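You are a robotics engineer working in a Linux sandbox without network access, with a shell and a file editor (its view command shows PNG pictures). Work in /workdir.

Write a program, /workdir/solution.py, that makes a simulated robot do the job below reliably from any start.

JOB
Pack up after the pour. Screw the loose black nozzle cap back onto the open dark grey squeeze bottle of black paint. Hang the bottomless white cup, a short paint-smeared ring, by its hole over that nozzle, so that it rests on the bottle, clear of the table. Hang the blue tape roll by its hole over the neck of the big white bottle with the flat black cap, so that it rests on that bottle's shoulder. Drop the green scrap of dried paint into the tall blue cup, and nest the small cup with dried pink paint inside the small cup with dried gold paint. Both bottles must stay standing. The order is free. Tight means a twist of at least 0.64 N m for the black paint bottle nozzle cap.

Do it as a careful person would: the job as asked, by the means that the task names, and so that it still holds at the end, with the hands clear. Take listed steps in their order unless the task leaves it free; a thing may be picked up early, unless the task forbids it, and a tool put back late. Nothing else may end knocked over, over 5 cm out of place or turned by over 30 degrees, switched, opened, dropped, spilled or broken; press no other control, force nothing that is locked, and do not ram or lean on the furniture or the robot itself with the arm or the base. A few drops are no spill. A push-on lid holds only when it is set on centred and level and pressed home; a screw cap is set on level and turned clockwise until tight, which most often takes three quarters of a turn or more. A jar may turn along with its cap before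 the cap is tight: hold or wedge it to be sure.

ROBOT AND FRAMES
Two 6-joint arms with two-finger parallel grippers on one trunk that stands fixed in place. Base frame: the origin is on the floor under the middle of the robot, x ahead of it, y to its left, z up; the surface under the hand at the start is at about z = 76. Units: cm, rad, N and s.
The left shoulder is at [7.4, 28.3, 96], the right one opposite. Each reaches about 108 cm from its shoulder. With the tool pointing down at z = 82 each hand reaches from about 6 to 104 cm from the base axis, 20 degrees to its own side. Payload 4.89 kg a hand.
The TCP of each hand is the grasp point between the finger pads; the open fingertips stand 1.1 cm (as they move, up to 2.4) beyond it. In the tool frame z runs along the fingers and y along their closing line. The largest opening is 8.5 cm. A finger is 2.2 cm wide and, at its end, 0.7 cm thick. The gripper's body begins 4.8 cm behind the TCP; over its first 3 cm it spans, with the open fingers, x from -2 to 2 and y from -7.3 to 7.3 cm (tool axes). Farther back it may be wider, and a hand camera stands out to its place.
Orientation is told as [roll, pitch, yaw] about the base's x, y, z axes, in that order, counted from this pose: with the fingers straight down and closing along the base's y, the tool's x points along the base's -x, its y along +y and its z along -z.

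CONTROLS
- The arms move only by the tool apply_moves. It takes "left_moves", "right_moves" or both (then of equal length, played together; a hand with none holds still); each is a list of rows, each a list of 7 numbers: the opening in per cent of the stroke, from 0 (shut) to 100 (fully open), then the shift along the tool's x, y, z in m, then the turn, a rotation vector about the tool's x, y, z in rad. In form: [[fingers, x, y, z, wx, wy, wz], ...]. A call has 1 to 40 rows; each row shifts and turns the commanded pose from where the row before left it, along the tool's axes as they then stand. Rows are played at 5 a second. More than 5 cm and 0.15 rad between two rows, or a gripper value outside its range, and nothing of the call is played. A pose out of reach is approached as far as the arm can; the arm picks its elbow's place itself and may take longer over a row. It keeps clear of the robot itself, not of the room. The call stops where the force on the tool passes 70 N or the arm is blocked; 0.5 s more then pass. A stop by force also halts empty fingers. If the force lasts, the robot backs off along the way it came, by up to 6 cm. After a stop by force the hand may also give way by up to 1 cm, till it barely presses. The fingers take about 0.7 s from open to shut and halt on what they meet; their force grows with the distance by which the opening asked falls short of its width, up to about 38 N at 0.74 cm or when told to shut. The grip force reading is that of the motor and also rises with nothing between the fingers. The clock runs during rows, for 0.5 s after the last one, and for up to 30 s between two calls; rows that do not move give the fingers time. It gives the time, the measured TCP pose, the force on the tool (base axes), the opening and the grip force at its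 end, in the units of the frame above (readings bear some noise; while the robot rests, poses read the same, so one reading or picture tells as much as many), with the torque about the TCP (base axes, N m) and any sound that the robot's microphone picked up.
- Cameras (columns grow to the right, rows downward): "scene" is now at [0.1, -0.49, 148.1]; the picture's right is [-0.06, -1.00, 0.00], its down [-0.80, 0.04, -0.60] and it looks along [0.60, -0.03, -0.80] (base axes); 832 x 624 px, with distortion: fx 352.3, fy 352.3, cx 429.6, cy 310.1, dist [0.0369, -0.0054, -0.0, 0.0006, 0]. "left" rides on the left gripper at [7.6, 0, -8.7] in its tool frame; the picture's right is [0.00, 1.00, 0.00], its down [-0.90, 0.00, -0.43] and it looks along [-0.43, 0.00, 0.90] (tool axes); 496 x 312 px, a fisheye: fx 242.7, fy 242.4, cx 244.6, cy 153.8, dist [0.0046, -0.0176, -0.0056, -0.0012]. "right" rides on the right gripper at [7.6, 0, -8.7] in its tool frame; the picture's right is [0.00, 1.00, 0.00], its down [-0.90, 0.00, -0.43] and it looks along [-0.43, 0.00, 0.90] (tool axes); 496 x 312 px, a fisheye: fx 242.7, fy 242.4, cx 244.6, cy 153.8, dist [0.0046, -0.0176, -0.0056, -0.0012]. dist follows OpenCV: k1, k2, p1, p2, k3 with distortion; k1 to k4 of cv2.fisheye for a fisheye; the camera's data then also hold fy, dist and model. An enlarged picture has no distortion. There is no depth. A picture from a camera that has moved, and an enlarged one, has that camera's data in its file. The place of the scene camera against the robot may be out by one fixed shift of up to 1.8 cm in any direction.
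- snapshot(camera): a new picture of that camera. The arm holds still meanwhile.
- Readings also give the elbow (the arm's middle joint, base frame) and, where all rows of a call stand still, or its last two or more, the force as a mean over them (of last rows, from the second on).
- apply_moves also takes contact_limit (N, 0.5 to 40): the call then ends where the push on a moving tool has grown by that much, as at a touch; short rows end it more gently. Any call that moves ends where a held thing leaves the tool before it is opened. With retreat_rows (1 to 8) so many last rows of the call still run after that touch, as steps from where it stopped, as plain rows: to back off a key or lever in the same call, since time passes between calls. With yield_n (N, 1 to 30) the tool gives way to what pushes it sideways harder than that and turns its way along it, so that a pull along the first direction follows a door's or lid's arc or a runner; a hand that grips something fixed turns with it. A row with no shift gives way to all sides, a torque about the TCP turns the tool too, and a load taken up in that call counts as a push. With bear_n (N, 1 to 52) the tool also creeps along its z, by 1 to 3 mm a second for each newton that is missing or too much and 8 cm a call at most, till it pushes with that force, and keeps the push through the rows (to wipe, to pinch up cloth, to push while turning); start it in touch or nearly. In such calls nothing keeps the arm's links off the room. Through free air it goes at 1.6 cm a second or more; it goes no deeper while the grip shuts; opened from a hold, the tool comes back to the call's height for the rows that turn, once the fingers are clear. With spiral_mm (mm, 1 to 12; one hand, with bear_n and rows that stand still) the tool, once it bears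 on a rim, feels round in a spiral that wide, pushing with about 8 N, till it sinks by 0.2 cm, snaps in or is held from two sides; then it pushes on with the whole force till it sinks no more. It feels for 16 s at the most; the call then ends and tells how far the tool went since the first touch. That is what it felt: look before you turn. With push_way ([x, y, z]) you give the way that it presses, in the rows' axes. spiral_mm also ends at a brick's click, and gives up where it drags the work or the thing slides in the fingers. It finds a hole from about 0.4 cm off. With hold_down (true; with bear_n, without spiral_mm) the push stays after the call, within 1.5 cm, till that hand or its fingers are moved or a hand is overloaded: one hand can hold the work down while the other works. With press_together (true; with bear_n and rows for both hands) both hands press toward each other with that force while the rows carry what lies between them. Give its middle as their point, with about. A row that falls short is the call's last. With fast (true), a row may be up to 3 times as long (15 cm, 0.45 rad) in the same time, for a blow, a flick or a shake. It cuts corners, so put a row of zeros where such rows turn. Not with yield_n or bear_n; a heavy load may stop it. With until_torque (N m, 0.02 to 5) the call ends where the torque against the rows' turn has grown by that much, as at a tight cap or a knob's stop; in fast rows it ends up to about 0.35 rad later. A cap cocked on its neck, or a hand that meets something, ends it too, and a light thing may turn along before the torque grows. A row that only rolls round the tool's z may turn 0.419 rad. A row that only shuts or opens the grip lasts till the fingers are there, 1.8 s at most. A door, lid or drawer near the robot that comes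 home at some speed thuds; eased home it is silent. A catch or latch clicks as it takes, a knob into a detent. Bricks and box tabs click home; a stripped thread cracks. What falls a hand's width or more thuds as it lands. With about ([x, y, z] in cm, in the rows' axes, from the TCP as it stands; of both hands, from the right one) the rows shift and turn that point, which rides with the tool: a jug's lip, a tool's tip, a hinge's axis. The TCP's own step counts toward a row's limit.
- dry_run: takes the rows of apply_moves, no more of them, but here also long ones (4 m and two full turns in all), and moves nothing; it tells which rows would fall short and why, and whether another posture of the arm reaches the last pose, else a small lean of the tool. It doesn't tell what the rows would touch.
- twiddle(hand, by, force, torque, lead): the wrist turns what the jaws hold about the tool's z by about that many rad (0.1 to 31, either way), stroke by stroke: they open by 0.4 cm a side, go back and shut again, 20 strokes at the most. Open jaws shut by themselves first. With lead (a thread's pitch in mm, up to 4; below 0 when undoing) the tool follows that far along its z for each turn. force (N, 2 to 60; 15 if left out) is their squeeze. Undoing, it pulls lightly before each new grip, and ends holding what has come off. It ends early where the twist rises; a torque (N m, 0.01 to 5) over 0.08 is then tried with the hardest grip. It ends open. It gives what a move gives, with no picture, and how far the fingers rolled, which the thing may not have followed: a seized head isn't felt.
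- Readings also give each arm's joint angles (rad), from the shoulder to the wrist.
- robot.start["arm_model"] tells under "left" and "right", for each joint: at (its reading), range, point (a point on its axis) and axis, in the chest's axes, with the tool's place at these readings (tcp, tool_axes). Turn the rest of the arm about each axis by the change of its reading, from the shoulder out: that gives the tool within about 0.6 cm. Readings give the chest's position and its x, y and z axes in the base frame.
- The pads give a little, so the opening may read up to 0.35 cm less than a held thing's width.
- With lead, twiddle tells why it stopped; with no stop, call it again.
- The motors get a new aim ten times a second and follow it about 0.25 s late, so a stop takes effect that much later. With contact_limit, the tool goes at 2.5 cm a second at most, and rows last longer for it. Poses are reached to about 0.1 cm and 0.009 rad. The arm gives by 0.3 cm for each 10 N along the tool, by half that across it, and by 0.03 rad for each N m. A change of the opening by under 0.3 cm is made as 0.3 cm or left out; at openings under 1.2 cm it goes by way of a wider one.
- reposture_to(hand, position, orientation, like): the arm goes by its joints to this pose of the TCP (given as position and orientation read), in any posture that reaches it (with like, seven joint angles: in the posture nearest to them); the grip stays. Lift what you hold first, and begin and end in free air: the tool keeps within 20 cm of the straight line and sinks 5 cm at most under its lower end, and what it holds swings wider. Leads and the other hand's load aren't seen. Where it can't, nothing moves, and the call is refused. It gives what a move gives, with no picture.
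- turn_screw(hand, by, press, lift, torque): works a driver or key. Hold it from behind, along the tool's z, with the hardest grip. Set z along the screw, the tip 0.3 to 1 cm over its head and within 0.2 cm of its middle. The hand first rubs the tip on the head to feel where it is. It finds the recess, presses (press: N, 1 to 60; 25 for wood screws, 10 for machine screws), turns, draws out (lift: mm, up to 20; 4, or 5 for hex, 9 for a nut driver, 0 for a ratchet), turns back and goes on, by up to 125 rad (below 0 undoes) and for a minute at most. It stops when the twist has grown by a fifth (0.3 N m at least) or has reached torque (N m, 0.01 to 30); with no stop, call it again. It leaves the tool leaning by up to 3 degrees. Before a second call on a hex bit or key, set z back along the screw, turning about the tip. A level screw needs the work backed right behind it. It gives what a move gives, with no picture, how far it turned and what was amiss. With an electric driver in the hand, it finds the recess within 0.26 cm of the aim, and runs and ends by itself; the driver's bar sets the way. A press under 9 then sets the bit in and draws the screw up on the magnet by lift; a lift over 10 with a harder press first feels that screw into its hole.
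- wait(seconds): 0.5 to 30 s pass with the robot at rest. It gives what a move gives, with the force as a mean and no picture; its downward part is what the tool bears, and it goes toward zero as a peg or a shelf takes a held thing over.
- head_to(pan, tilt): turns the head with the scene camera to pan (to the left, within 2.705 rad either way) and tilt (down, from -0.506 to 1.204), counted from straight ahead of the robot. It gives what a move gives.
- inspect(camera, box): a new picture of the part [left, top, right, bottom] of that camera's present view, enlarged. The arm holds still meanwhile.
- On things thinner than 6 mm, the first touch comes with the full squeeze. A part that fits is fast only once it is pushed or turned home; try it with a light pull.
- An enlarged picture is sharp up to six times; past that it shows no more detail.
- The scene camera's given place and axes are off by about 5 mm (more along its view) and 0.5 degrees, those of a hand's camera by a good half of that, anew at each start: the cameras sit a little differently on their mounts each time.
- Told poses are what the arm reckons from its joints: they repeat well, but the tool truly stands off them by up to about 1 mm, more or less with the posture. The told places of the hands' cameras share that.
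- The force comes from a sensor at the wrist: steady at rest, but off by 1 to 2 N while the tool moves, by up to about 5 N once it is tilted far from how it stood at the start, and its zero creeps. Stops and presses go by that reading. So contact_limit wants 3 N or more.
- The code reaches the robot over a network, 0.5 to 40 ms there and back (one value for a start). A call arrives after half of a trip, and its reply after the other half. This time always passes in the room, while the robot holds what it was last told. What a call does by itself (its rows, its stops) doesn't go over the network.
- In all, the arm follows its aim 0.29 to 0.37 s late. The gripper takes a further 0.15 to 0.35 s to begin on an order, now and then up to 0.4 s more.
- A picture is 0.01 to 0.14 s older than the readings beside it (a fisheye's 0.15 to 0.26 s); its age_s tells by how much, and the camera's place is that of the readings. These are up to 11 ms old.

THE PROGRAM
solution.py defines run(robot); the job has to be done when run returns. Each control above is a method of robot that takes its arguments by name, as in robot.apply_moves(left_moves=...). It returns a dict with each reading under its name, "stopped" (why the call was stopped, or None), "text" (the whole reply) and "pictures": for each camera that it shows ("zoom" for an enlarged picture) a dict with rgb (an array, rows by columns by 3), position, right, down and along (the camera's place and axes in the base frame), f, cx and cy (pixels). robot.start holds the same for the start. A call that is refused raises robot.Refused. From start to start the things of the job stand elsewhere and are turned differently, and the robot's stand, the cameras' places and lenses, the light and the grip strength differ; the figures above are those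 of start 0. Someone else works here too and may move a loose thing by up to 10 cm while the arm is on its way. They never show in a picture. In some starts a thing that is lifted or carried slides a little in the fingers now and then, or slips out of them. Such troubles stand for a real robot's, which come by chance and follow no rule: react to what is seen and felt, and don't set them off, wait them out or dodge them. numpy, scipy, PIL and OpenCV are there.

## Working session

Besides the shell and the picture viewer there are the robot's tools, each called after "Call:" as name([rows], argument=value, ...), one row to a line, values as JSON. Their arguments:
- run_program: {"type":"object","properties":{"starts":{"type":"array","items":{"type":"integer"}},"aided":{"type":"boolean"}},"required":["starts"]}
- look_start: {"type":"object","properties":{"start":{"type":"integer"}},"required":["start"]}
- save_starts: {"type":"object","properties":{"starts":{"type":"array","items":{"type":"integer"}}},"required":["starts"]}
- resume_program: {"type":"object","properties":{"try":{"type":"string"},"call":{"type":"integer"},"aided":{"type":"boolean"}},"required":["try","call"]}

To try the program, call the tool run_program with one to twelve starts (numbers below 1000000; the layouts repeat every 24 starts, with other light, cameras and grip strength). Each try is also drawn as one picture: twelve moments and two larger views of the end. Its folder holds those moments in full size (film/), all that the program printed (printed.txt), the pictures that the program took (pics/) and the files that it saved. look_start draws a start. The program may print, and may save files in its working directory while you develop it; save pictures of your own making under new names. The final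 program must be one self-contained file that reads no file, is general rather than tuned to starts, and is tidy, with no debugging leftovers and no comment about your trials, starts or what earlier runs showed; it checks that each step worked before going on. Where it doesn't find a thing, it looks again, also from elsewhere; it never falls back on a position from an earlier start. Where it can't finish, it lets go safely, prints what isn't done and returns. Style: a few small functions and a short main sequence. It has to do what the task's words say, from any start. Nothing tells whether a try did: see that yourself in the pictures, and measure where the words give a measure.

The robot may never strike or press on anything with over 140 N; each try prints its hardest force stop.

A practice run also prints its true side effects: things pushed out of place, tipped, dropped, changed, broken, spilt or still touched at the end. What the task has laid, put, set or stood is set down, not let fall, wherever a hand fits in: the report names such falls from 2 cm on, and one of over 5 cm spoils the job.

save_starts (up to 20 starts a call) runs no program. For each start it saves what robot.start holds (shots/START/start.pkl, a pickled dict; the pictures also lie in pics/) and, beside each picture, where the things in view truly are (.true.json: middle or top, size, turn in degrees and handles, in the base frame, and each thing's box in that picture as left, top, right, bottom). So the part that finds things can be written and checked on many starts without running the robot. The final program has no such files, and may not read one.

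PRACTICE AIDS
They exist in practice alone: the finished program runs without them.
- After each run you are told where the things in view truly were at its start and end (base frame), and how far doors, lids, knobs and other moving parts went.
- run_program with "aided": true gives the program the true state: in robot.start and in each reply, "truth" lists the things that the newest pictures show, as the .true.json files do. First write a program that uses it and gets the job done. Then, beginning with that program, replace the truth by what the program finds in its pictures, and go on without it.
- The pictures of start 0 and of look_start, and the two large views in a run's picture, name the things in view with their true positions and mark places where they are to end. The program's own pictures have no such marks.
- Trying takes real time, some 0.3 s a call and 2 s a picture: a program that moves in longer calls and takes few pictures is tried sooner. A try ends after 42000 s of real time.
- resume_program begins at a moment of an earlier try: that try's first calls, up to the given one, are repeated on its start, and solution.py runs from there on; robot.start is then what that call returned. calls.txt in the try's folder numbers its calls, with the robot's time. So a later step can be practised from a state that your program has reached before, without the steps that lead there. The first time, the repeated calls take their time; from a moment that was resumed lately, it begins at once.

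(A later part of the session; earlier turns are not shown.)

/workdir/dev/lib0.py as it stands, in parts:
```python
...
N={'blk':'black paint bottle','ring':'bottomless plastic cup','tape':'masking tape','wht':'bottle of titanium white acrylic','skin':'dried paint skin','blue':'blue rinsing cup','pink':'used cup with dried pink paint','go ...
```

Call:
run_program(starts=[7,8,9,10,11,12,13,14,15,16,17,23], aided=true)

```text
start 7: the program ran to its end; ended at 238 s after 166 calls; force stops 0; side effects: none; picture: runs/011_start7/film.png
truly, at the start (base frame, cm): black paint bottle middle [50.0, 5.0, 86.4], turned -90.0 degrees; bottomless plastic cup middle [95.0, 5.0, 86.8], turned -90.0 degrees; masking tape middle [45.0, -32.0, 77.2], turned -90.0 degrees; bottle of titanium white acrylic middle [52.0, -15.0, 88.4], turned -90.0 degrees; dried paint skin middle [38.9, 16.9, 76.6], turned 0.0 degrees; blue rinsing cup middle [52.0, 20.0, 81.5], turned -90.0 degrees; used cup with dried pink paint middle [39.0, -3.0, 79.0], turned -90.0 degrees; used cup with dried gold paint middle [39.0, -17.0, 79.0], turned -90.0 degrees; titanium white acrylic cap middle [52.0, -15.0, 100.3], turned -90.0 degrees; black paint bottle nozzle cap middle [49.0, 33.0, 78.3], turned -90.0 degrees
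truly, at the end (base frame, cm): black paint bottle middle [50.1, 5.0, 86.4], turned -101.0 degrees; bottomless plastic cup middle [50.1, 5.0, 96.1], turned -90.0 degrees; masking tape middle [52.0, -15.0, 97.9], turned -90.0 degrees; bottle of titanium white acrylic middle [52.0, -15.0, 88.4], turned -90.0 degrees; dried paint skin middle [38.9, 16.9, 76.6], turned -2.0 degrees; blue rinsing cup middle [52.0, 20.0, 81.5], turned -90.0 degrees; used cup with dried pink paint middle [38.9, -17.0, 81.1], turned -98.0 degrees; used cup with dried gold paint middle [38.9, -17.0, 79.0], turned -91.0 degrees; titanium white acrylic cap middle [52.0, -15.0, 100.3], turned -90.0 degrees
truly, parts that move: paint spinner turns from 0 (shut) to 360 (open) degrees: -0 at the start, -0 to -0 on the way, -0 at the end

start 8: the program ran to its end; ended at 239 s after 153 calls; force stops 0; side effects: none; picture: runs/011_start8/film.png
truly, at the start (base frame, cm): black paint bottle middle [50.0, 5.0, 86.4], turned -90.0 degrees; bottomless plastic cup middle [95.0, 5.0, 86.8], turned -90.0 degrees; masking tape middle [45.0, -32.0, 77.2], turned -90.0 degrees; bottle of titanium white acrylic middle [52.0, -15.0, 88.4], turned -90.0 degrees; dried paint skin middle [38.9, 16.9, 76.6], turned 0.0 degrees; blue rinsing cup middle [52.0, 20.0, 81.5], turned -90.0 degrees; used cup with dried pink paint middle [39.0, -3.0, 79.0], turned -90.0 degrees; used cup with dried gold paint middle [39.0, -17.0, 79.0], turned -90.0 degrees; titanium white acrylic cap middle [52.0, -15.0, 100.3], turned -90.0 degrees
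truly, at the end (base frame, cm): black paint bottle middle [49.3, 4.6, 86.4], turned -102.0 degrees; bottomless plastic cup middle [49.3, 4.6, 96.1], turned -90.0 degrees; masking tape middle [52.0, -15.0, 97.9], turned -90.0 degrees; bottle of titanium white acrylic middle [52.0, -15.0, 88.4], turned -90.0 degrees; dried paint skin middle [51.8, 19.6, 77.0], turned 0.0 degrees; blue rinsing cup middle [52.0, 20.0, 81.5], turned -90.0 degrees; used cup with dried pink paint middle [39.0, -17.1, 81.1], turned -90.0 degrees; used cup with dried gold paint middle [39.0, -17.1, 79.0], turned -90.0 degrees; titanium white acrylic cap middle [52.0, -15.0, 100.3], turned -90.0 degrees
truly, parts that move: paint spinner turns from 0 (shut) to 360 (open) degrees: -0 at the start, -0 to -0 on the way, 0 at the end

start 9: the program ran to its end; ended at 218 s after 145 calls; force stops 0; side effects: none; picture: runs/011_start9/film.png
truly, at the start (base frame, cm): black paint bottle middle [50.0, 10.0, 86.4], turned -90.0 degrees; bottomless plastic cup middle [95.0, 10.0, 86.8], turned -90.0 degrees; masking tape middle [45.0, -27.0, 77.2], turned -90.0 degrees; bottle of titanium white acrylic middle [52.0, -10.0, 88.4], turned -90.0 degrees; dried paint skin middle [38.9, 21.9, 76.6], turned 0.0 degrees; blue rinsing cup middle [52.0, 25.0, 81.5], turned -90.0 degrees; used cup with dried pink paint middle [39.0, 2.0, 79.0], turned -90.0 degrees; used cup with dried gold paint middle [39.0, -12.0, 79.0], turned -90.0 degrees; titanium white acrylic cap middle [52.0, -10.0, 100.3], turned -90.0 degrees; black paint bottle nozzle cap middle [49.0, 38.0, 78.3], turned -90.0 degrees
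truly, at the end (base frame, cm): black paint bottle middle [49.8, 10.0, 86.4], turned -97.0 degrees; bottomless plastic cup middle [49.8, 10.0, 96.0], turned -90.0 degrees; masking tape middle [52.0, -10.0, 97.9], turned -90.0 degrees; bottle of titanium white acrylic middle [52.0, -10.0, 88.4], turned -90.0 degrees; dried paint skin middle [51.9, 24.9, 77.0], turned -4.0 degrees; blue rinsing cup middle [52.0, 25.0, 81.5], turned -90.0 degrees; used cup with dried pink paint middle [39.1, -12.0, 81.1], turned -90.0 degrees; used cup with dried gold paint middle [39.0, -12.0, 79.0], turned -90.0 degrees
truly, parts that move: paint spinner turns from 0 (shut) to 360 (open) degrees: -0 at the start, -0 to -0 on the way, 0 at the end

start 10: the program ran to its end; ended at 228 s after 153 calls; force stops 0; side effects: none; picture: runs/011_start10/film.png
truly, at the start (base frame, cm): black paint bottle middle [50.0, 5.0, 86.4], turned -90.0 degrees; bottomless plastic cup middle [95.0, 5.0, 86.8], turned -90.0 degrees; masking tape middle [45.0, -32.0, 77.2], turned -90.0 degrees; bottle of titanium white acrylic middle [52.0, -15.0, 88.4], turned -90.0 degrees; dried paint skin middle [38.9, 16.9, 76.6], turned 0.0 degrees; blue rinsing cup middle [52.0, 20.0, 81.5], turned -90.0 degrees; used cup with dried pink paint middle [39.0, -3.0, 79.0], turned -90.0 degrees; used cup with dried gold paint middle [39.0, -17.0, 79.0], turned -90.0 degrees; titanium white acrylic cap middle [52.0, -15.0, 100.3], turned -90.0 degrees
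truly, at the end (base frame, cm): black paint bottle middle [49.8, 5.0, 86.4], turned -102.0 degrees; bottomless plastic cup middle [49.8, 5.0, 96.0], turned -90.0 degrees; masking tape middle [52.0, -15.0, 97.9], turned -90.0 degrees; bottle of titanium white acrylic middle [52.0, -15.0, 88.4], turned -90.0 degrees; dried paint skin middle [51.9, 19.9, 77.0], turned -4.0 degrees; blue rinsing cup middle [52.0, 20.0, 81.5], turned -90.0 degrees; used cup with dried pink paint middle [39.1, -17.0, 81.1], turned -90.0 degrees; used cup with dried gold paint middle [39.0, -17.0, 79.0], turned -90.0 degrees; titanium white acrylic cap middle [52.0, -15.0, 100.3], turned -90.0 degrees
truly, parts that move: paint spinner turns from 0 (shut) to 360 (open) degrees: -0 at the start, -0 to -0 on the way, 0 at the end

start 11: the program ran to its end; ended at 212 s after 151 calls; force stops 0; side effects: open cup tipped; picture: runs/011_start11/film.png
truly, at the start (base frame, cm): black paint bottle middle [50.0, 0.0, 86.4], turned -90.0 degrees; bottomless plastic cup middle [95.0, 0.0, 86.8], turned -90.0 degrees; masking tape middle [45.0, -37.0, 77.2], turned -90.0 degrees; bottle of titanium white acrylic middle [52.0, -20.0, 88.4], turned -90.0 degrees; dried paint skin middle [38.9, 11.9, 76.6], turned 0.0 degrees; blue rinsing cup middle [52.0, 15.0, 81.5], turned -90.0 degrees; used cup with dried pink paint middle [39.0, -8.0, 79.0], turned -90.0 degrees; used cup with dried gold paint middle [39.0, -22.0, 79.0], turned -90.0 degrees; titanium white acrylic cap middle [52.0, -20.0, 100.3], turned -90.0 degrees
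truly, at the end (base frame, cm): black paint bottle middle [50.2, 0.0, 86.4], turned -103.0 degrees; bottomless plastic cup middle [52.2, 0.3, 98.4], turned -83.0 degrees; masking tape middle [52.1, -20.1, 97.9], turned -91.0 degrees; bottle of titanium white acrylic middle [52.0, -20.0, 88.4], turned -90.0 degrees; dried paint skin middle [53.9, 14.2, 78.6], turned 124.0 degrees; blue rinsing cup middle [52.1, 15.0, 81.5], turned -90.0 degrees; used cup with dried pink paint middle [38.9, -22.0, 81.1], turned -90.0 degrees; used cup with dried gold paint middle [38.9, -22.0, 79.0], turned -90.0 degrees; titanium white acrylic cap middle [52.0, -20.0, 100.3], turned -90.0 degrees
truly, parts that move: paint spinner turns from 0 (shut) to 360 (open) degrees: -0 at the start, -0 to -0 on the way, 0 at the end

start 12: the program ran to its end; ended at 221 s after 145 calls; force stops 0; side effects: none; picture: runs/011_start12/film.png
truly, at the start (base frame, cm): black paint bottle middle [50.0, 10.0, 86.4], turned -90.0 degrees; bottomless plastic cup middle [95.0, 10.0, 86.8], turned -90.0 degrees; masking tape middle [45.0, -27.0, 77.2], turned -90.0 degrees; bottle of titanium white acrylic middle [52.0, -10.0, 88.4], turned -90.0 degrees; dried paint skin middle [38.9, 21.9, 76.6], turned 0.0 degrees; blue rinsing cup middle [52.0, 25.0, 81.5], turned -90.0 degrees; used cup with dried pink paint middle [39.0, 2.0, 79.0], turned -90.0 degrees; used cup with dried gold paint middle [39.0, -12.0, 79.0], turned -90.0 degrees; titanium white acrylic cap middle [52.0, -10.0, 100.3], turned -90.0 degrees
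truly, at the end (base frame, cm): black paint bottle middle [49.8, 9.9, 86.4], turned -97.0 degrees; bottomless plastic cup middle [49.8, 9.9, 96.1], turned -90.0 degrees; masking tape middle [52.0, -10.1, 98.1], turned -99.0 degrees; bottle of titanium white acrylic middle [52.0, -10.0, 88.4], turned -90.0 degrees; dried paint skin middle [51.9, 24.9, 77.0], turned -3.0 degrees; blue rinsing cup middle [52.0, 25.0, 81.5], turned -90.0 degrees; used cup with dried pink paint middle [38.9, -12.0, 81.1], turned -90.0 degrees; used cup with dried gold paint middle [38.9, -12.0, 79.0], turned -89.0 degrees
truly, parts that move: paint spinner turns from 0 (shut) to 360 (open) degrees: -0 at the start, -0 to -0 on the way, -0 at the end

start 13: the program ran to its end; ended at 219 s after 153 calls; force stops 0; side effects: none; picture: runs/011_start13/film.png
truly, at the start (base frame, cm): black paint bottle middle [45.0, 0.0, 86.4], turned -90.0 degrees; bottomless plastic cup middle [90.0, 0.0, 86.8], turned -90.0 degrees; masking tape middle [40.0, -37.0, 77.2], turned -90.0 degrees; bottle of titanium white acrylic middle [47.0, -20.0, 88.4], turned -90.0 degrees; dried paint skin middle [33.9, 11.9, 76.6], turned 0.0 degrees; blue rinsing cup middle [47.0, 15.0, 81.5], turned -90.0 degrees; used cup with dried pink paint middle [34.0, -8.0, 79.0], turned -90.0 degrees; used cup with dried gold paint middle [34.0, -22.0, 79.0], turned -90.0 degrees; titanium white acrylic cap middle [47.0, -20.0, 100.3], turned -90.0 degrees
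truly, at the end (base frame, cm): black paint bottle middle [44.8, -0.1, 86.4], turned -102.0 degrees; bottomless plastic cup middle [44.8, -0.1, 96.1], turned -90.0 degrees; masking tape middle [47.0, -20.0, 97.9], turned -90.0 degrees; bottle of titanium white acrylic middle [47.0, -20.0, 88.4], turned -90.0 degrees; dried paint skin middle [47.0, 15.0, 77.0], turned -6.0 degrees; blue rinsing cup middle [47.0, 15.0, 81.5], turned -90.0 degrees; used cup with dried pink paint middle [34.1, -22.0, 81.1], turned -90.0 degrees; used cup with dried gold paint middle [34.0, -22.0, 79.0], turned -89.0 degrees; titanium white acrylic cap middle [47.0, -20.0, 100.3], turned -90.0 degrees; white mixing cup middle [65.0, -66.0, 80.8], turned -90.0 degrees
truly, parts that move: paint spinner turns from 0 (shut) to 360 (open) degrees: -0 at the start, -0 to -0 on the way, 0 at the end

start 14: the program ran to its end; ended at 171 s after 139 calls; force stops 0; side effects: none; picture: runs/011_start14/film.png
truly, at the start (base frame, cm): black paint bottle middle [40.0, 10.0, 86.4], turned -90.0 degrees; bottomless plastic cup middle [85.0, 10.0, 86.8], turned -90.0 degrees; masking tape middle [35.0, -27.0, 77.2], turned -90.0 degrees; bottle of titanium white acrylic middle [42.0, -10.0, 88.4], turned -90.0 degrees; dried paint skin middle [28.9, 21.9, 76.6], turned 0.0 degrees; blue rinsing cup middle [42.0, 25.0, 81.5], turned -90.0 degrees; used cup with dried pink paint middle [29.0, 2.0, 79.0], turned -90.0 degrees; used cup with dried gold paint middle [29.0, -12.0, 79.0], turned -90.0 degrees; titanium white acrylic cap middle [42.0, -10.0, 100.3], turned -90.0 degrees
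truly, at the end (base frame, cm): black paint bottle middle [40.0, 9.9, 86.4], turned -90.0 degrees; bottomless plastic cup middle [39.9, 9.9, 95.8], turned -89.0 degrees; masking tape middle [42.0, -10.0, 97.9], turned -90.0 degrees; bottle of titanium white acrylic middle [42.0, -10.0, 88.4], turned -90.0 degrees; dried paint skin middle [41.8, 24.7, 77.0], turned 2.0 degrees; blue rinsing cup middle [42.0, 25.0, 81.5], turned -90.0 degrees; used cup with dried pink paint middle [29.1, -12.0, 81.1], turned -90.0 degrees; used cup with dried gold paint middle [29.1, -12.0, 79.0], turned -90.0 degrees; white mixing cup middle [60.0, -56.0, 80.8], turned -90.0 degrees; black paint bottle nozzle cap middle [35.3, 33.4, 77.6], turned 167.0 degrees; titanium white acrylic cap middle [42.0, -10.0, 100.3], turned -90.0 degrees; wooden stir stick middle [58.0, -67.0, 76.1], turned -8.0 degrees
truly, parts that move: paint spinner turns from 0 (shut) to 360 (open) degrees: -0 at the start, -0 to -0 on the way, -0 at the end

start 15: the program ran to its end; ended at 250 s after 173 calls; force stops 0; side effects: none; picture: runs/011_start15/film.png
truly, at the start (base frame, cm): black paint bottle middle [50.0, -5.0, 86.4], turned -90.0 degrees; bottomless plastic cup middle [95.0, -5.0, 86.8], turned -90.0 degrees; masking tape middle [45.0, -42.0, 77.2], turned -90.0 degrees; bottle of titanium white acrylic middle [52.0, -25.0, 88.4], turned -90.0 degrees; dried paint skin middle [38.9, 6.9, 76.6], turned 0.0 degrees; blue rinsing cup middle [52.0, 10.0, 81.5], turned -90.0 degrees; used cup with dried pink paint middle [39.0, -13.0, 79.0], turned -90.0 degrees; used cup with dried gold paint middle [39.0, -27.0, 79.0], turned -90.0 degrees; titanium white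 acrylic cap middle [52.0, -25.0, 100.3], turned -90.0 degrees
truly, at the end (base frame, cm): black paint bottle middle [50.1, -5.0, 86.4], turned -108.0 degrees; bottomless plastic cup middle [50.1, -5.0, 96.1], turned -89.0 degrees; masking tape middle [52.0, -25.0, 97.9], turned -90.0 degrees; bottle of titanium white acrylic middle [52.0, -25.0, 88.4], turned -90.0 degrees; dried paint skin middle [51.9, 9.6, 77.0], turned 12.0 degrees; blue rinsing cup middle [52.0, 10.0, 81.5], turned -90.0 degrees; used cup with dried pink paint middle [39.0, -27.0, 81.1], turned -90.0 degrees; used cup with dried gold paint middle [39.0, -27.0, 79.0], turned -90.0 degrees; titanium white acrylic cap middle [52.0, -25.0, 100.4], turned -90.0 degrees
truly, parts that move: paint spinner turns from 0 (shut) to 360 (open) degrees: -0 at the start, -0.3 to -0 on the way, -0.2 at the end

start 16: the program ran to its end; ended at 210 s after 145 calls; force stops 0; side effects: none; picture: runs/011_start16/film.png
truly, at the start (base frame, cm): black paint bottle middle [50.0, 5.0, 86.4], turned -90.0 degrees; bottomless plastic cup middle [95.0, 5.0, 86.8], turned -90.0 degrees; masking tape middle [45.0, -32.0, 77.2], turned -90.0 degrees; bottle of titanium white acrylic middle [52.0, -15.0, 88.4], turned -90.0 degrees; dried paint skin middle [38.9, 16.9, 76.6], turned 0.0 degrees; blue rinsing cup middle [52.0, 20.0, 81.5], turned -90.0 degrees; used cup with dried pink paint middle [39.0, -3.0, 79.0], turned -90.0 degrees; used cup with dried gold paint middle [39.0, -17.0, 79.0], turned -90.0 degrees; titanium white acrylic cap middle [52.0, -15.0, 100.3], turned -90.0 degrees
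truly, at the end (base frame, cm): black paint bottle middle [50.1, 4.9, 86.4], turned -102.0 degrees; bottomless plastic cup middle [50.1, 4.9, 96.0], turned -90.0 degrees; masking tape middle [52.0, -15.0, 97.9], turned -90.0 degrees; bottle of titanium white acrylic middle [52.0, -15.0, 88.4], turned -90.0 degrees; dried paint skin middle [52.1, 19.9, 77.0], turned -7.0 degrees; blue rinsing cup middle [52.1, 19.9, 81.5], turned -90.0 degrees; used cup with dried pink paint middle [39.0, -17.0, 81.1], turned -90.0 degrees; used cup with dried gold paint middle [39.0, -17.0, 79.0], turned -89.0 degrees; titanium white acrylic cap middle [52.0, -15.0, 100.3], turned -90.0 degrees
truly, parts that move: paint spinner turns from 0 (shut) to 360 (open) degrees: -0 at the start, -0 to -0 on the way, -0 at the end

start 17: the program ran to its end; ended at 222 s after 145 calls; force stops 0; side effects: none; picture: runs/011_start17/film.png
truly, at the start (base frame, cm): black paint bottle middle [45.0, 15.0, 86.4], turned -90.0 degrees; bottomless plastic cup middle [90.0, 15.0, 86.8], turned -90.0 degrees; masking tape middle [40.0, -22.0, 77.2], turned -90.0 degrees; bottle of titanium white acrylic middle [47.0, -5.0, 88.4], turned -90.0 degrees; dried paint skin middle [33.9, 26.9, 76.6], turned 0.0 degrees; blue rinsing cup middle [47.0, 30.0, 81.5], turned -90.0 degrees; used cup with dried pink paint middle [34.0, 7.0, 79.0], turned -90.0 degrees; used cup with dried gold paint middle [34.0, -7.0, 79.0], turned -90.0 degrees; titanium white acrylic cap middle [47.0, -5.0, 100.3], turned -90.0 degrees; black paint bottle nozzle cap middle [44.0, 43.0, 78.3], turned -90.0 degrees
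truly, at the end (base frame, cm): black paint bottle middle [44.8, 14.7, 86.4], turned -92.0 degrees; bottomless plastic cup middle [44.8, 14.7, 96.1], turned -88.0 degrees; masking tape middle [47.0, -5.0, 97.9], turned -90.0 degrees; bottle of titanium white acrylic middle [47.0, -5.0, 88.4], turned -90.0 degrees; dried paint skin middle [46.9, 29.8, 77.0], turned -3.0 degrees; blue rinsing cup middle [47.0, 30.0, 81.5], turned -90.0 degrees; used cup with dried pink paint middle [34.0, -7.1, 81.1], turned -90.0 degrees; used cup with dried gold paint middle [33.9, -7.1, 79.0], turned -90.0 degrees; black paint bottle nozzle cap middle [44.8, 14.7, 97.9], turned 6.0 degrees; white mixing cup middle [65.0, -51.0, 80.8], turned -90.0 degrees
truly, parts that move: paint spinner turns from 0 (shut) to 360 (open) degrees: -0 at the start, -0 to -0 on the way, 0 at the end

start 23: the program ran to its end; ended at 225 s after 153 calls; force stops 0; side effects: none; picture: runs/011_start23/film.png
truly, at the start (base frame, cm): black paint bottle middle [55.0, 15.0, 86.4], turned -90.0 degrees; bottomless plastic cup middle [100.0, 15.0, 86.8], turned -90.0 degrees; masking tape middle [50.0, -22.0, 77.2], turned -90.0 degrees; bottle of titanium white acrylic middle [57.0, -5.0, 88.4], turned -90.0 degrees; dried paint skin middle [43.9, 26.9, 76.6], turned 0.0 degrees; blue rinsing cup middle [57.0, 30.0, 81.5], turned -90.0 degrees; used cup with dried pink paint middle [44.0, 7.0, 79.0], turned -90.0 degrees; used cup with dried gold paint middle [44.0, -7.0, 79.0], turned -90.0 degrees; titanium white acrylic cap middle [57.0, -5.0, 100.3], turned -90.0 degrees; black paint bottle nozzle cap middle [54.0, 43.0, 78.3], turned -90.0 degrees
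truly, at the end (base frame, cm): black paint bottle middle [54.7, 14.7, 86.4], turned -98.0 degrees; bottomless plastic cup middle [54.7, 14.7, 96.0], turned -89.0 degrees; masking tape middle [57.0, -5.0, 97.9], turned -90.0 degrees; bottle of titanium white acrylic middle [57.0, -5.0, 88.4], turned -90.0 degrees; dried paint skin middle [57.0, 29.9, 77.0], turned -2.0 degrees; blue rinsing cup middle [57.1, 30.1, 81.5], turned -90.0 degrees; used cup with dried pink paint middle [44.0, -7.0, 81.1], turned -92.0 degrees; used cup with dried gold paint middle [44.0, -7.0, 79.0], turned -90.0 degrees; black paint bottle nozzle cap middle [54.7, 14.7, 97.9], turned -6.0 degrees
truly, parts that move: paint spinner turns from 0 (shut) to 360 (open) degrees: -0 at the start, -0 to -0 on the way, -0 at the end
```

```bash
cd /workdir; cat > dev/odd.py <<'E'
import sys,re,numpy as np
for f in sys.argv[1:]:
    print('==',f); ref=None
    for l in open(f):
        l=l.rstrip()
        m=re.match(r'  (shut|carry) (\w+) \[(.*?)\] (\S+)',l)
        if m:
            v=np.array(m[3].split(),float); t=float(m[4])
            if m[1]=='shut': ref=(v,t)
            elif np.linalg.norm(v-ref[0])>0.25 or abs(t-ref[1])>2: print(l,' (was',ref,')')
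        elif any(k in l for k in('MOVED','STOP','LOST')): print(l[:170])
E
python3 dev/odd.py runs/011_start*/log.txt; grep -h -A4 "errors" runs/011_start*/log.txt | head -0; for s in 7 8 9 15; do grep -E "errors|spiral|rolled" runs/011_start$s/log.txt | cut -c1-420; done; du -sh runs; df -h . | tail -1
```

```text
== runs/011_start10/log.txt
  MOVED tape before dz 0 [ 45. -32.] -> ([38.0, -34.5, 77.2], -91.0, 0) 159.8
== runs/011_start11/log.txt
  carry skin [-0.1 -0.   1.3] 4 4.25 3.5 102.2  (was (array([-0. , -0. ,  1.7]), 0.0) )
  carry skin [-0.1  0.   1.4] 4 4.28 4.8 103.7  (was (array([-0. , -0. ,  1.7]), 0.0) )
  carry skin [-0.1 -0.   1.4] 4 4.28 4.3 105.1  (was (array([-0. , -0. ,  1.7]), 0.0) )
  MOVED tape before dz 0 [ 45. -37.] -> ([41.9, -30.7, 77.2], -90.0, 0) 152.4
   STOP 204.5 stopped in row 7 (left hand): the held thing left the tool; the commanded pose is now the measured o [50.21, 0.09, 107.13]
  carry ring [2.7 0.8 8.4] 51 5.61 0.1 204.5  (was (array([0.4, 0.1, 0.9]), 0.0) )
  LOST ring ([52.2, 0.3, 98.4], -83.0, 50)
== runs/011_start12/log.txt
== runs/011_start13/log.txt
  MOVED tape before dz 0 [ 40. -37.] -> ([45.0, -41.3, 77.2], -91.0, 0) 154.6
== runs/011_start14/log.txt
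   STOP 35.6 stopped in row 4 (left hand): the held thing left the tool; the commanded pose is now the measured o [39.42, 25.65, 109.0]
  carry cap [ 4.9  6.5 31.3] 126 1.47 1.6 35.6  (was (array([ 0.2, -0.1,  0. ]), 0.0) )
  LOST cap ([35.3, 33.4, 77.6], 167.0, 127)
  carry ring [0.6 0.1 1.2] 0 5.67 1.1 152.6  (was (array([0.4, 0.1, 0.8]), 0.0) )
  carry ring [0.7 0.  1.3] 0 5.73 2.2 154.5  (was (array([0.4, 0.1, 0.8]), 0.0) )
  carry ring [0.7 0.  1.2] 0 5.73 3.2 156.5  (was (array([0.4, 0.1, 0.8]), 0.0) )
== runs/011_start15/log.txt
  MOVED ring before dz 0 [95. -5.] -> ([98.3, 3.7, 86.8], -89.0, 0) 186.9
   STOP 196.8 stopped in row 6 (right hand): the arm was blocked (forearm on something outside); the commanded pos [96.21, 3.73, 98.85]
   STOP 199.9 stopped in row 14 (right hand): the arm was blocked (forearm on something outside); the commanded po [97.27, 3.62, 94.41]
   STOP 203.2 stopped in row 1 (right hand): the arm was blocked (forearm on something outside); the commanded pos [97.12, 3.65, 97.25]
  carry ring [ 4.6 -0.3  9.5] 0 5.64 0.0 203.2  (was (array([ 3.1, -0.3,  7.2]), 0.0) )
  LOST ring ([98.3, 3.7, 86.8], -89.0, 0)
== runs/011_start16/log.txt
== runs/011_start17/log.txt
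== runs/011_start23/log.txt
  MOVED pink before dz 0 [44.  7.] -> ([49.4, 4.8, 79.0], -91.0, 0) 130.0
== runs/011_start7/log.txt
   STOP 104.8 stopped in row 2 (left hand): the held thing left the tool; the commanded pose is now the measured o [38.84, 16.89, 81.18]
  carry skin [0.  0.1 4.6] 0 4.16 0.1 104.8  (was (array([0. , 0.1, 1.7]), 0.0) )
  LOST skin ([39.0, 16.9, 76.6], -1.0, 0)
   STOP 127.0 stopped in row 2 (left hand): the held thing left the tool; the commanded pose is now the measured o [38.92, 16.96, 81.88]
  carry skin [-0.  -0.1  5.3] 0 4.08 0.0 127.0  (was (array([-0.1, -0. ,  1.7]), 0.0) )
  LOST skin ([38.9, 16.9, 76.6], -2.0, 0)
  MOVED pink before dz 0 [39. -3.] -> ([41.1, 6.4, 79.0], -93.0, 0) 144.0
  carry tape [0.  4.6 2.6] 0 1.93 34.7 188.9  (was (array([0. , 4.6, 2.3]), 0.0) )
  carry tape [0.  4.6 2.6] 0 1.93 35.3 190.7  (was (array([0. , 4.6, 2.3]), 0.0) )
== runs/011_start8/log.txt
  MOVED tape before dz 0 [ 45. -32.] -> ([38.7, -36.9, 77.2], -90.0, 0) 172.3
== runs/011_start9/log.txt
  carry cap [ 0.2  0.  -0.7] 0 4.99 38.9 37.8  (was (array([ 0.1, -0.1, -0.1]), 0.0) )
  carry tape [0.  4.3 3.7] 14 2.16 2.3 167.3  (was (array([0.1, 4.6, 2.3]), 0.0) )
  carry tape [0.  4.4 3.4] 9 2.08 43.7 169.4  (was (array([0.1, 4.6, 2.3]), 0.0) )
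  carry tape [-0.   4.5  3.4] 9 2.08 43.9 171.1  (was (array([0.1, 4.6, 2.3]), 0.0) )
  errors [-0.26 -0.1  -0.31  0.34]
  spiral ['time: 48.4', 'the left tool went since the first touch: [0.13, 0.27, -0.94]', 'stopped in row 5 (left hand): it sank and bears again, or is held from two sides; the commanded pose is now the measured one'] [49.82, 4.97, 97.99] [0.7, -0.1, 1.0] ([50.1, 5.0, 98.2], -78.0, 0) ([50.1, 5.0, 86.4], -90.0, 0)
   ['fingers rolled: 4.468', 'strokes: 4', 'stopped: the twist at the wrist rose to the torque asked for']
  errors [ 0.08 -0.08 -0.11 -0.03]
  spiral ['time: 59.7', 'the left tool went since the first touch: [-0.11, 0.3, 0.03]'] [50.01, 5.28, 98.26] [1.2, -6.8, 8.0] ([49.9, 5.3, 98.2], -91.0, 1) ([49.9, 5.1, 86.4], -91.0, 1)
   ['fingers rolled: 4.381', 'strokes: 4', 'stopped: the twist at the wrist rose to the torque asked for']
  errors [ 0.18 -0.02 -0.07 -0.14]
  spiral ['time: 49.1', 'the left tool went since the first touch: [-0.1, 0.21, -0.95]', 'stopped in row 5 (left hand): it sank and bears again, or is held from two sides; the commanded pose is now the measured one'] [50.1, 10.19, 97.47] [-0.1, 0.8, 1.2] ([50.0, 10.1, 98.2], -102.0, 0) ([50.0, 10.1, 86.4], -90.0, 0)
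   ['fingers rolled: 4.625', 'strokes: 4', 'stopped: the twist at the wrist rose to the torque asked for']
  errors [-0.02  0.02  0.25  0.22]
  spiral ['time: 48.6', 'the left tool went since the first touch: [0.12, -0.26, -0.91]', 'stopped in row 5 (left hand): it sank and bears again, or is held from two sides; the commanded pose is now the measured one'] [50.1, -4.94, 98.16] [0.0, 0.6, 0.1] ([50.2, -4.9, 98.2], -90.0, 1) ([50.0, -5.0, 86.4], -90.0, 1)
   ['fingers rolled: 4.66', 'strokes: 4', 'stopped: the twist at the wrist rose to the torque asked for']
1.2G	runs
/dev/vda        252G  2.7G   79G   4% /
```

```bash
cd /workdir; cat > dev/data.py <<'E'
import pickle,glob,sys,numpy as np,cv2
sys.path.insert(0,'/workdir/dev')
from lib0 import N,ori,project
def load(f):
    rep,T=pickle.load(open(f,'rb')); pic=list(rep['pictures'].values())[0]
    now={t['name']:t for t in rep.get('truth',[])}
    return pic,{k:now[v] for k,v in N.items() if v in now}
def grid(ims,out,cols=4,w=496,h=312):
    rows=(len(ims)+cols-1)//cols; W=np.zeros((rows*h,cols*w,3),np.uint8)
    for i,im in enumerate(ims):
        s=min(w/im.shape[1],h/im.shape[0]); im=cv2.resize(im,None,fx=s,fy=s,interpolation=cv2.INTER_AREA if s<1 else cv2.INTER_CUBIC)[:h,:w]
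        W[i//cols*h:i//cols*h+im.shape[0],i%cols*w:i%cols*w+im.shape[1]]=im
    cv2.imwrite(out,W[...,::-1])
E
python3 - <<'E'
import sys; sys.path.insert(0,'dev')
from data import *
fs=glob.glob('runs/011_start14/r*lost*')+glob.glob('runs/011_start11/r*lost*')+sorted(glob.glob('runs/011_start9/r*carry_tape*'))[:2]+sorted(glob.glob('runs/011_start9/r*carry_cap*'))[1:]+sorted(glob.glob('runs/011_start7/r*shut_skin*'))+sorted(glob.glob('runs/010_start4/r*done_cap*'))+sorted(glob.glob('runs/011_start15/r*ring*'))[3:4]
print(fs)
grid([load(f)[0]['rgb'] for f in fs],'/tmp/m.png')
E
grep -n -B3 -A6 "fingers 48" runs/011_start7/verbose.txt | cut -c1-170 | head -24
```

```text
['runs/011_start14/r014_scene_lost_cap.pkl', 'runs/011_start14/r013_left_lost_cap.pkl', 'runs/011_start11/r061_left_lost_ring.pkl', 'runs/011_start11/r062_scene_lost_ring.pkl', 'runs/011_start9/r044_right_carry_tape.pkl', 'runs/011_start9/r045_right_carry_tape.pkl', 'runs/011_start9/r011_left_carry_cap.pkl', 'runs/011_start9/r012_left_carry_cap.pkl', 'runs/011_start7/r021_left_shut_skin.pkl', 'runs/011_start7/r030_left_shut_skin.pkl', 'runs/010_start4/r014_left_done_cap.pkl', 'runs/011_start15/r053_right_far_ring.pkl']
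32-left want [38.9  16.9  88.23] at [38.96, 16.98, 88.2] [0.001, 0.0, -1.571] F [0.0, 0.8, 0.7] w 6.64 0.1 t 96.6
33-left want [38.9  16.9  82.23] at [38.89, 16.81, 82.2] [0.003, 0.0, -1.571] F [1.0, 0.1, -0.2] w 6.64 0.0 t 99.6
34-left want [38.9  16.9  78.23] at [38.94, 16.89, 78.24] [0.003, 0.0, -1.571] F [0.2, 0.4, 0.4] w 6.64 0.0 t 101.9
35:left fingers 48.23529411764705 w 4.28 4.4 F [0.5, 0.6, 2.2] None
36-STOP stopped in row 2 (left hand): the held thing left the tool; the commanded pose is now the measured one
37-left want [39.  16.9 84. ] at [38.84, 16.89, 81.18] [0.007, -0.002, -1.571] F [-0.3, -0.1, 0.2] w 4.16 0.1 t 104.8
38-left want [ 38.84  16.89 112.  ] at [38.85, 16.91, 111.96] [0.005, -0.002, -1.571] F [-0.2, 0.1, 0.0] w 4.16 0.0 t 109.6
39-left want [ 40  52 114] at [40.13, 52.0, 114.0] [-0.002, -0.001, 0.004] F [0.6, 0.3, 0.2] w 4.16 0.1 t 112.6
40-left want [ 40.13  52.   104.  ] at [40.13, 51.98, 104.03] [0.0, 0.002, 0.002] F [0.4, 0.1, 0.4] w 4.16 0.0 t 113.9
41-left want [ 39.   16.9 104. ] at [38.85, 16.83, 103.98] [0.0, 0.002, -1.588] F [0.9, 0.4, 0.2] w 6.64 0.0 t 116.9
42-left want [39.   16.9  88.23] at [39.1, 16.96, 88.25] [-0.002, 0.0, -1.585] F [0.0, -0.7, 1.1] w 6.64 0.1 t 118.3
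43-left want [39.   16.9  82.23] at [39.06, 16.95, 82.26] [0.0, -0.002, -1.585] F [0.4, -0.2, 0.4] w 6.64 0.0 t 121.6
44-left want [39.   16.9  78.23] at [38.99, 16.94, 78.2] [0.0, -0.002, -1.585] F [0.5, 0.4, 0.6] w 6.64 0.0 t 124.0
45:left fingers 48.23529411764705 w 4.08 7.6 F [0.1, 0.2, 3.7] None
46-STOP stopped in row 2 (left hand): the held thing left the tool; the commanded pose is now the measured one
47-left want [38.9 16.9 84. ] at [38.92, 16.96, 81.88] [0.006, -0.002, -1.586] F [0.5, 0.2, 0.2] w 4.08 0.0 t 127.0
48-left want [ 38.92  16.96 112.  ] at [38.83, 16.99, 112.03] [0.007, -0.002, -1.587] F [0.6, 0.7, 0.5] w 4.08 0.0 t 131.9
49-left want [ 40  52 114] at [40.03, 51.94, 113.92] [0.0, 0.005, 0.004] F [0.6, 0.0, -0.2] w 4.08 0.1 t 134.9
50-right want [ 40.18 -52.04 110.  ] at [40.19, -52.01, 110.0] [0.004, 0.007, 0.003] F [-0.1, -0.6, -0.5] w 8.53 0.1 t 135.8
51-right want [ 39.  -3. 110.] at [38.97, -3.0, 109.9] [0.0, -0.001, 0.002] F [-1.0, -0.1, -1.0] w 8.53 0.1 t 139.1
```

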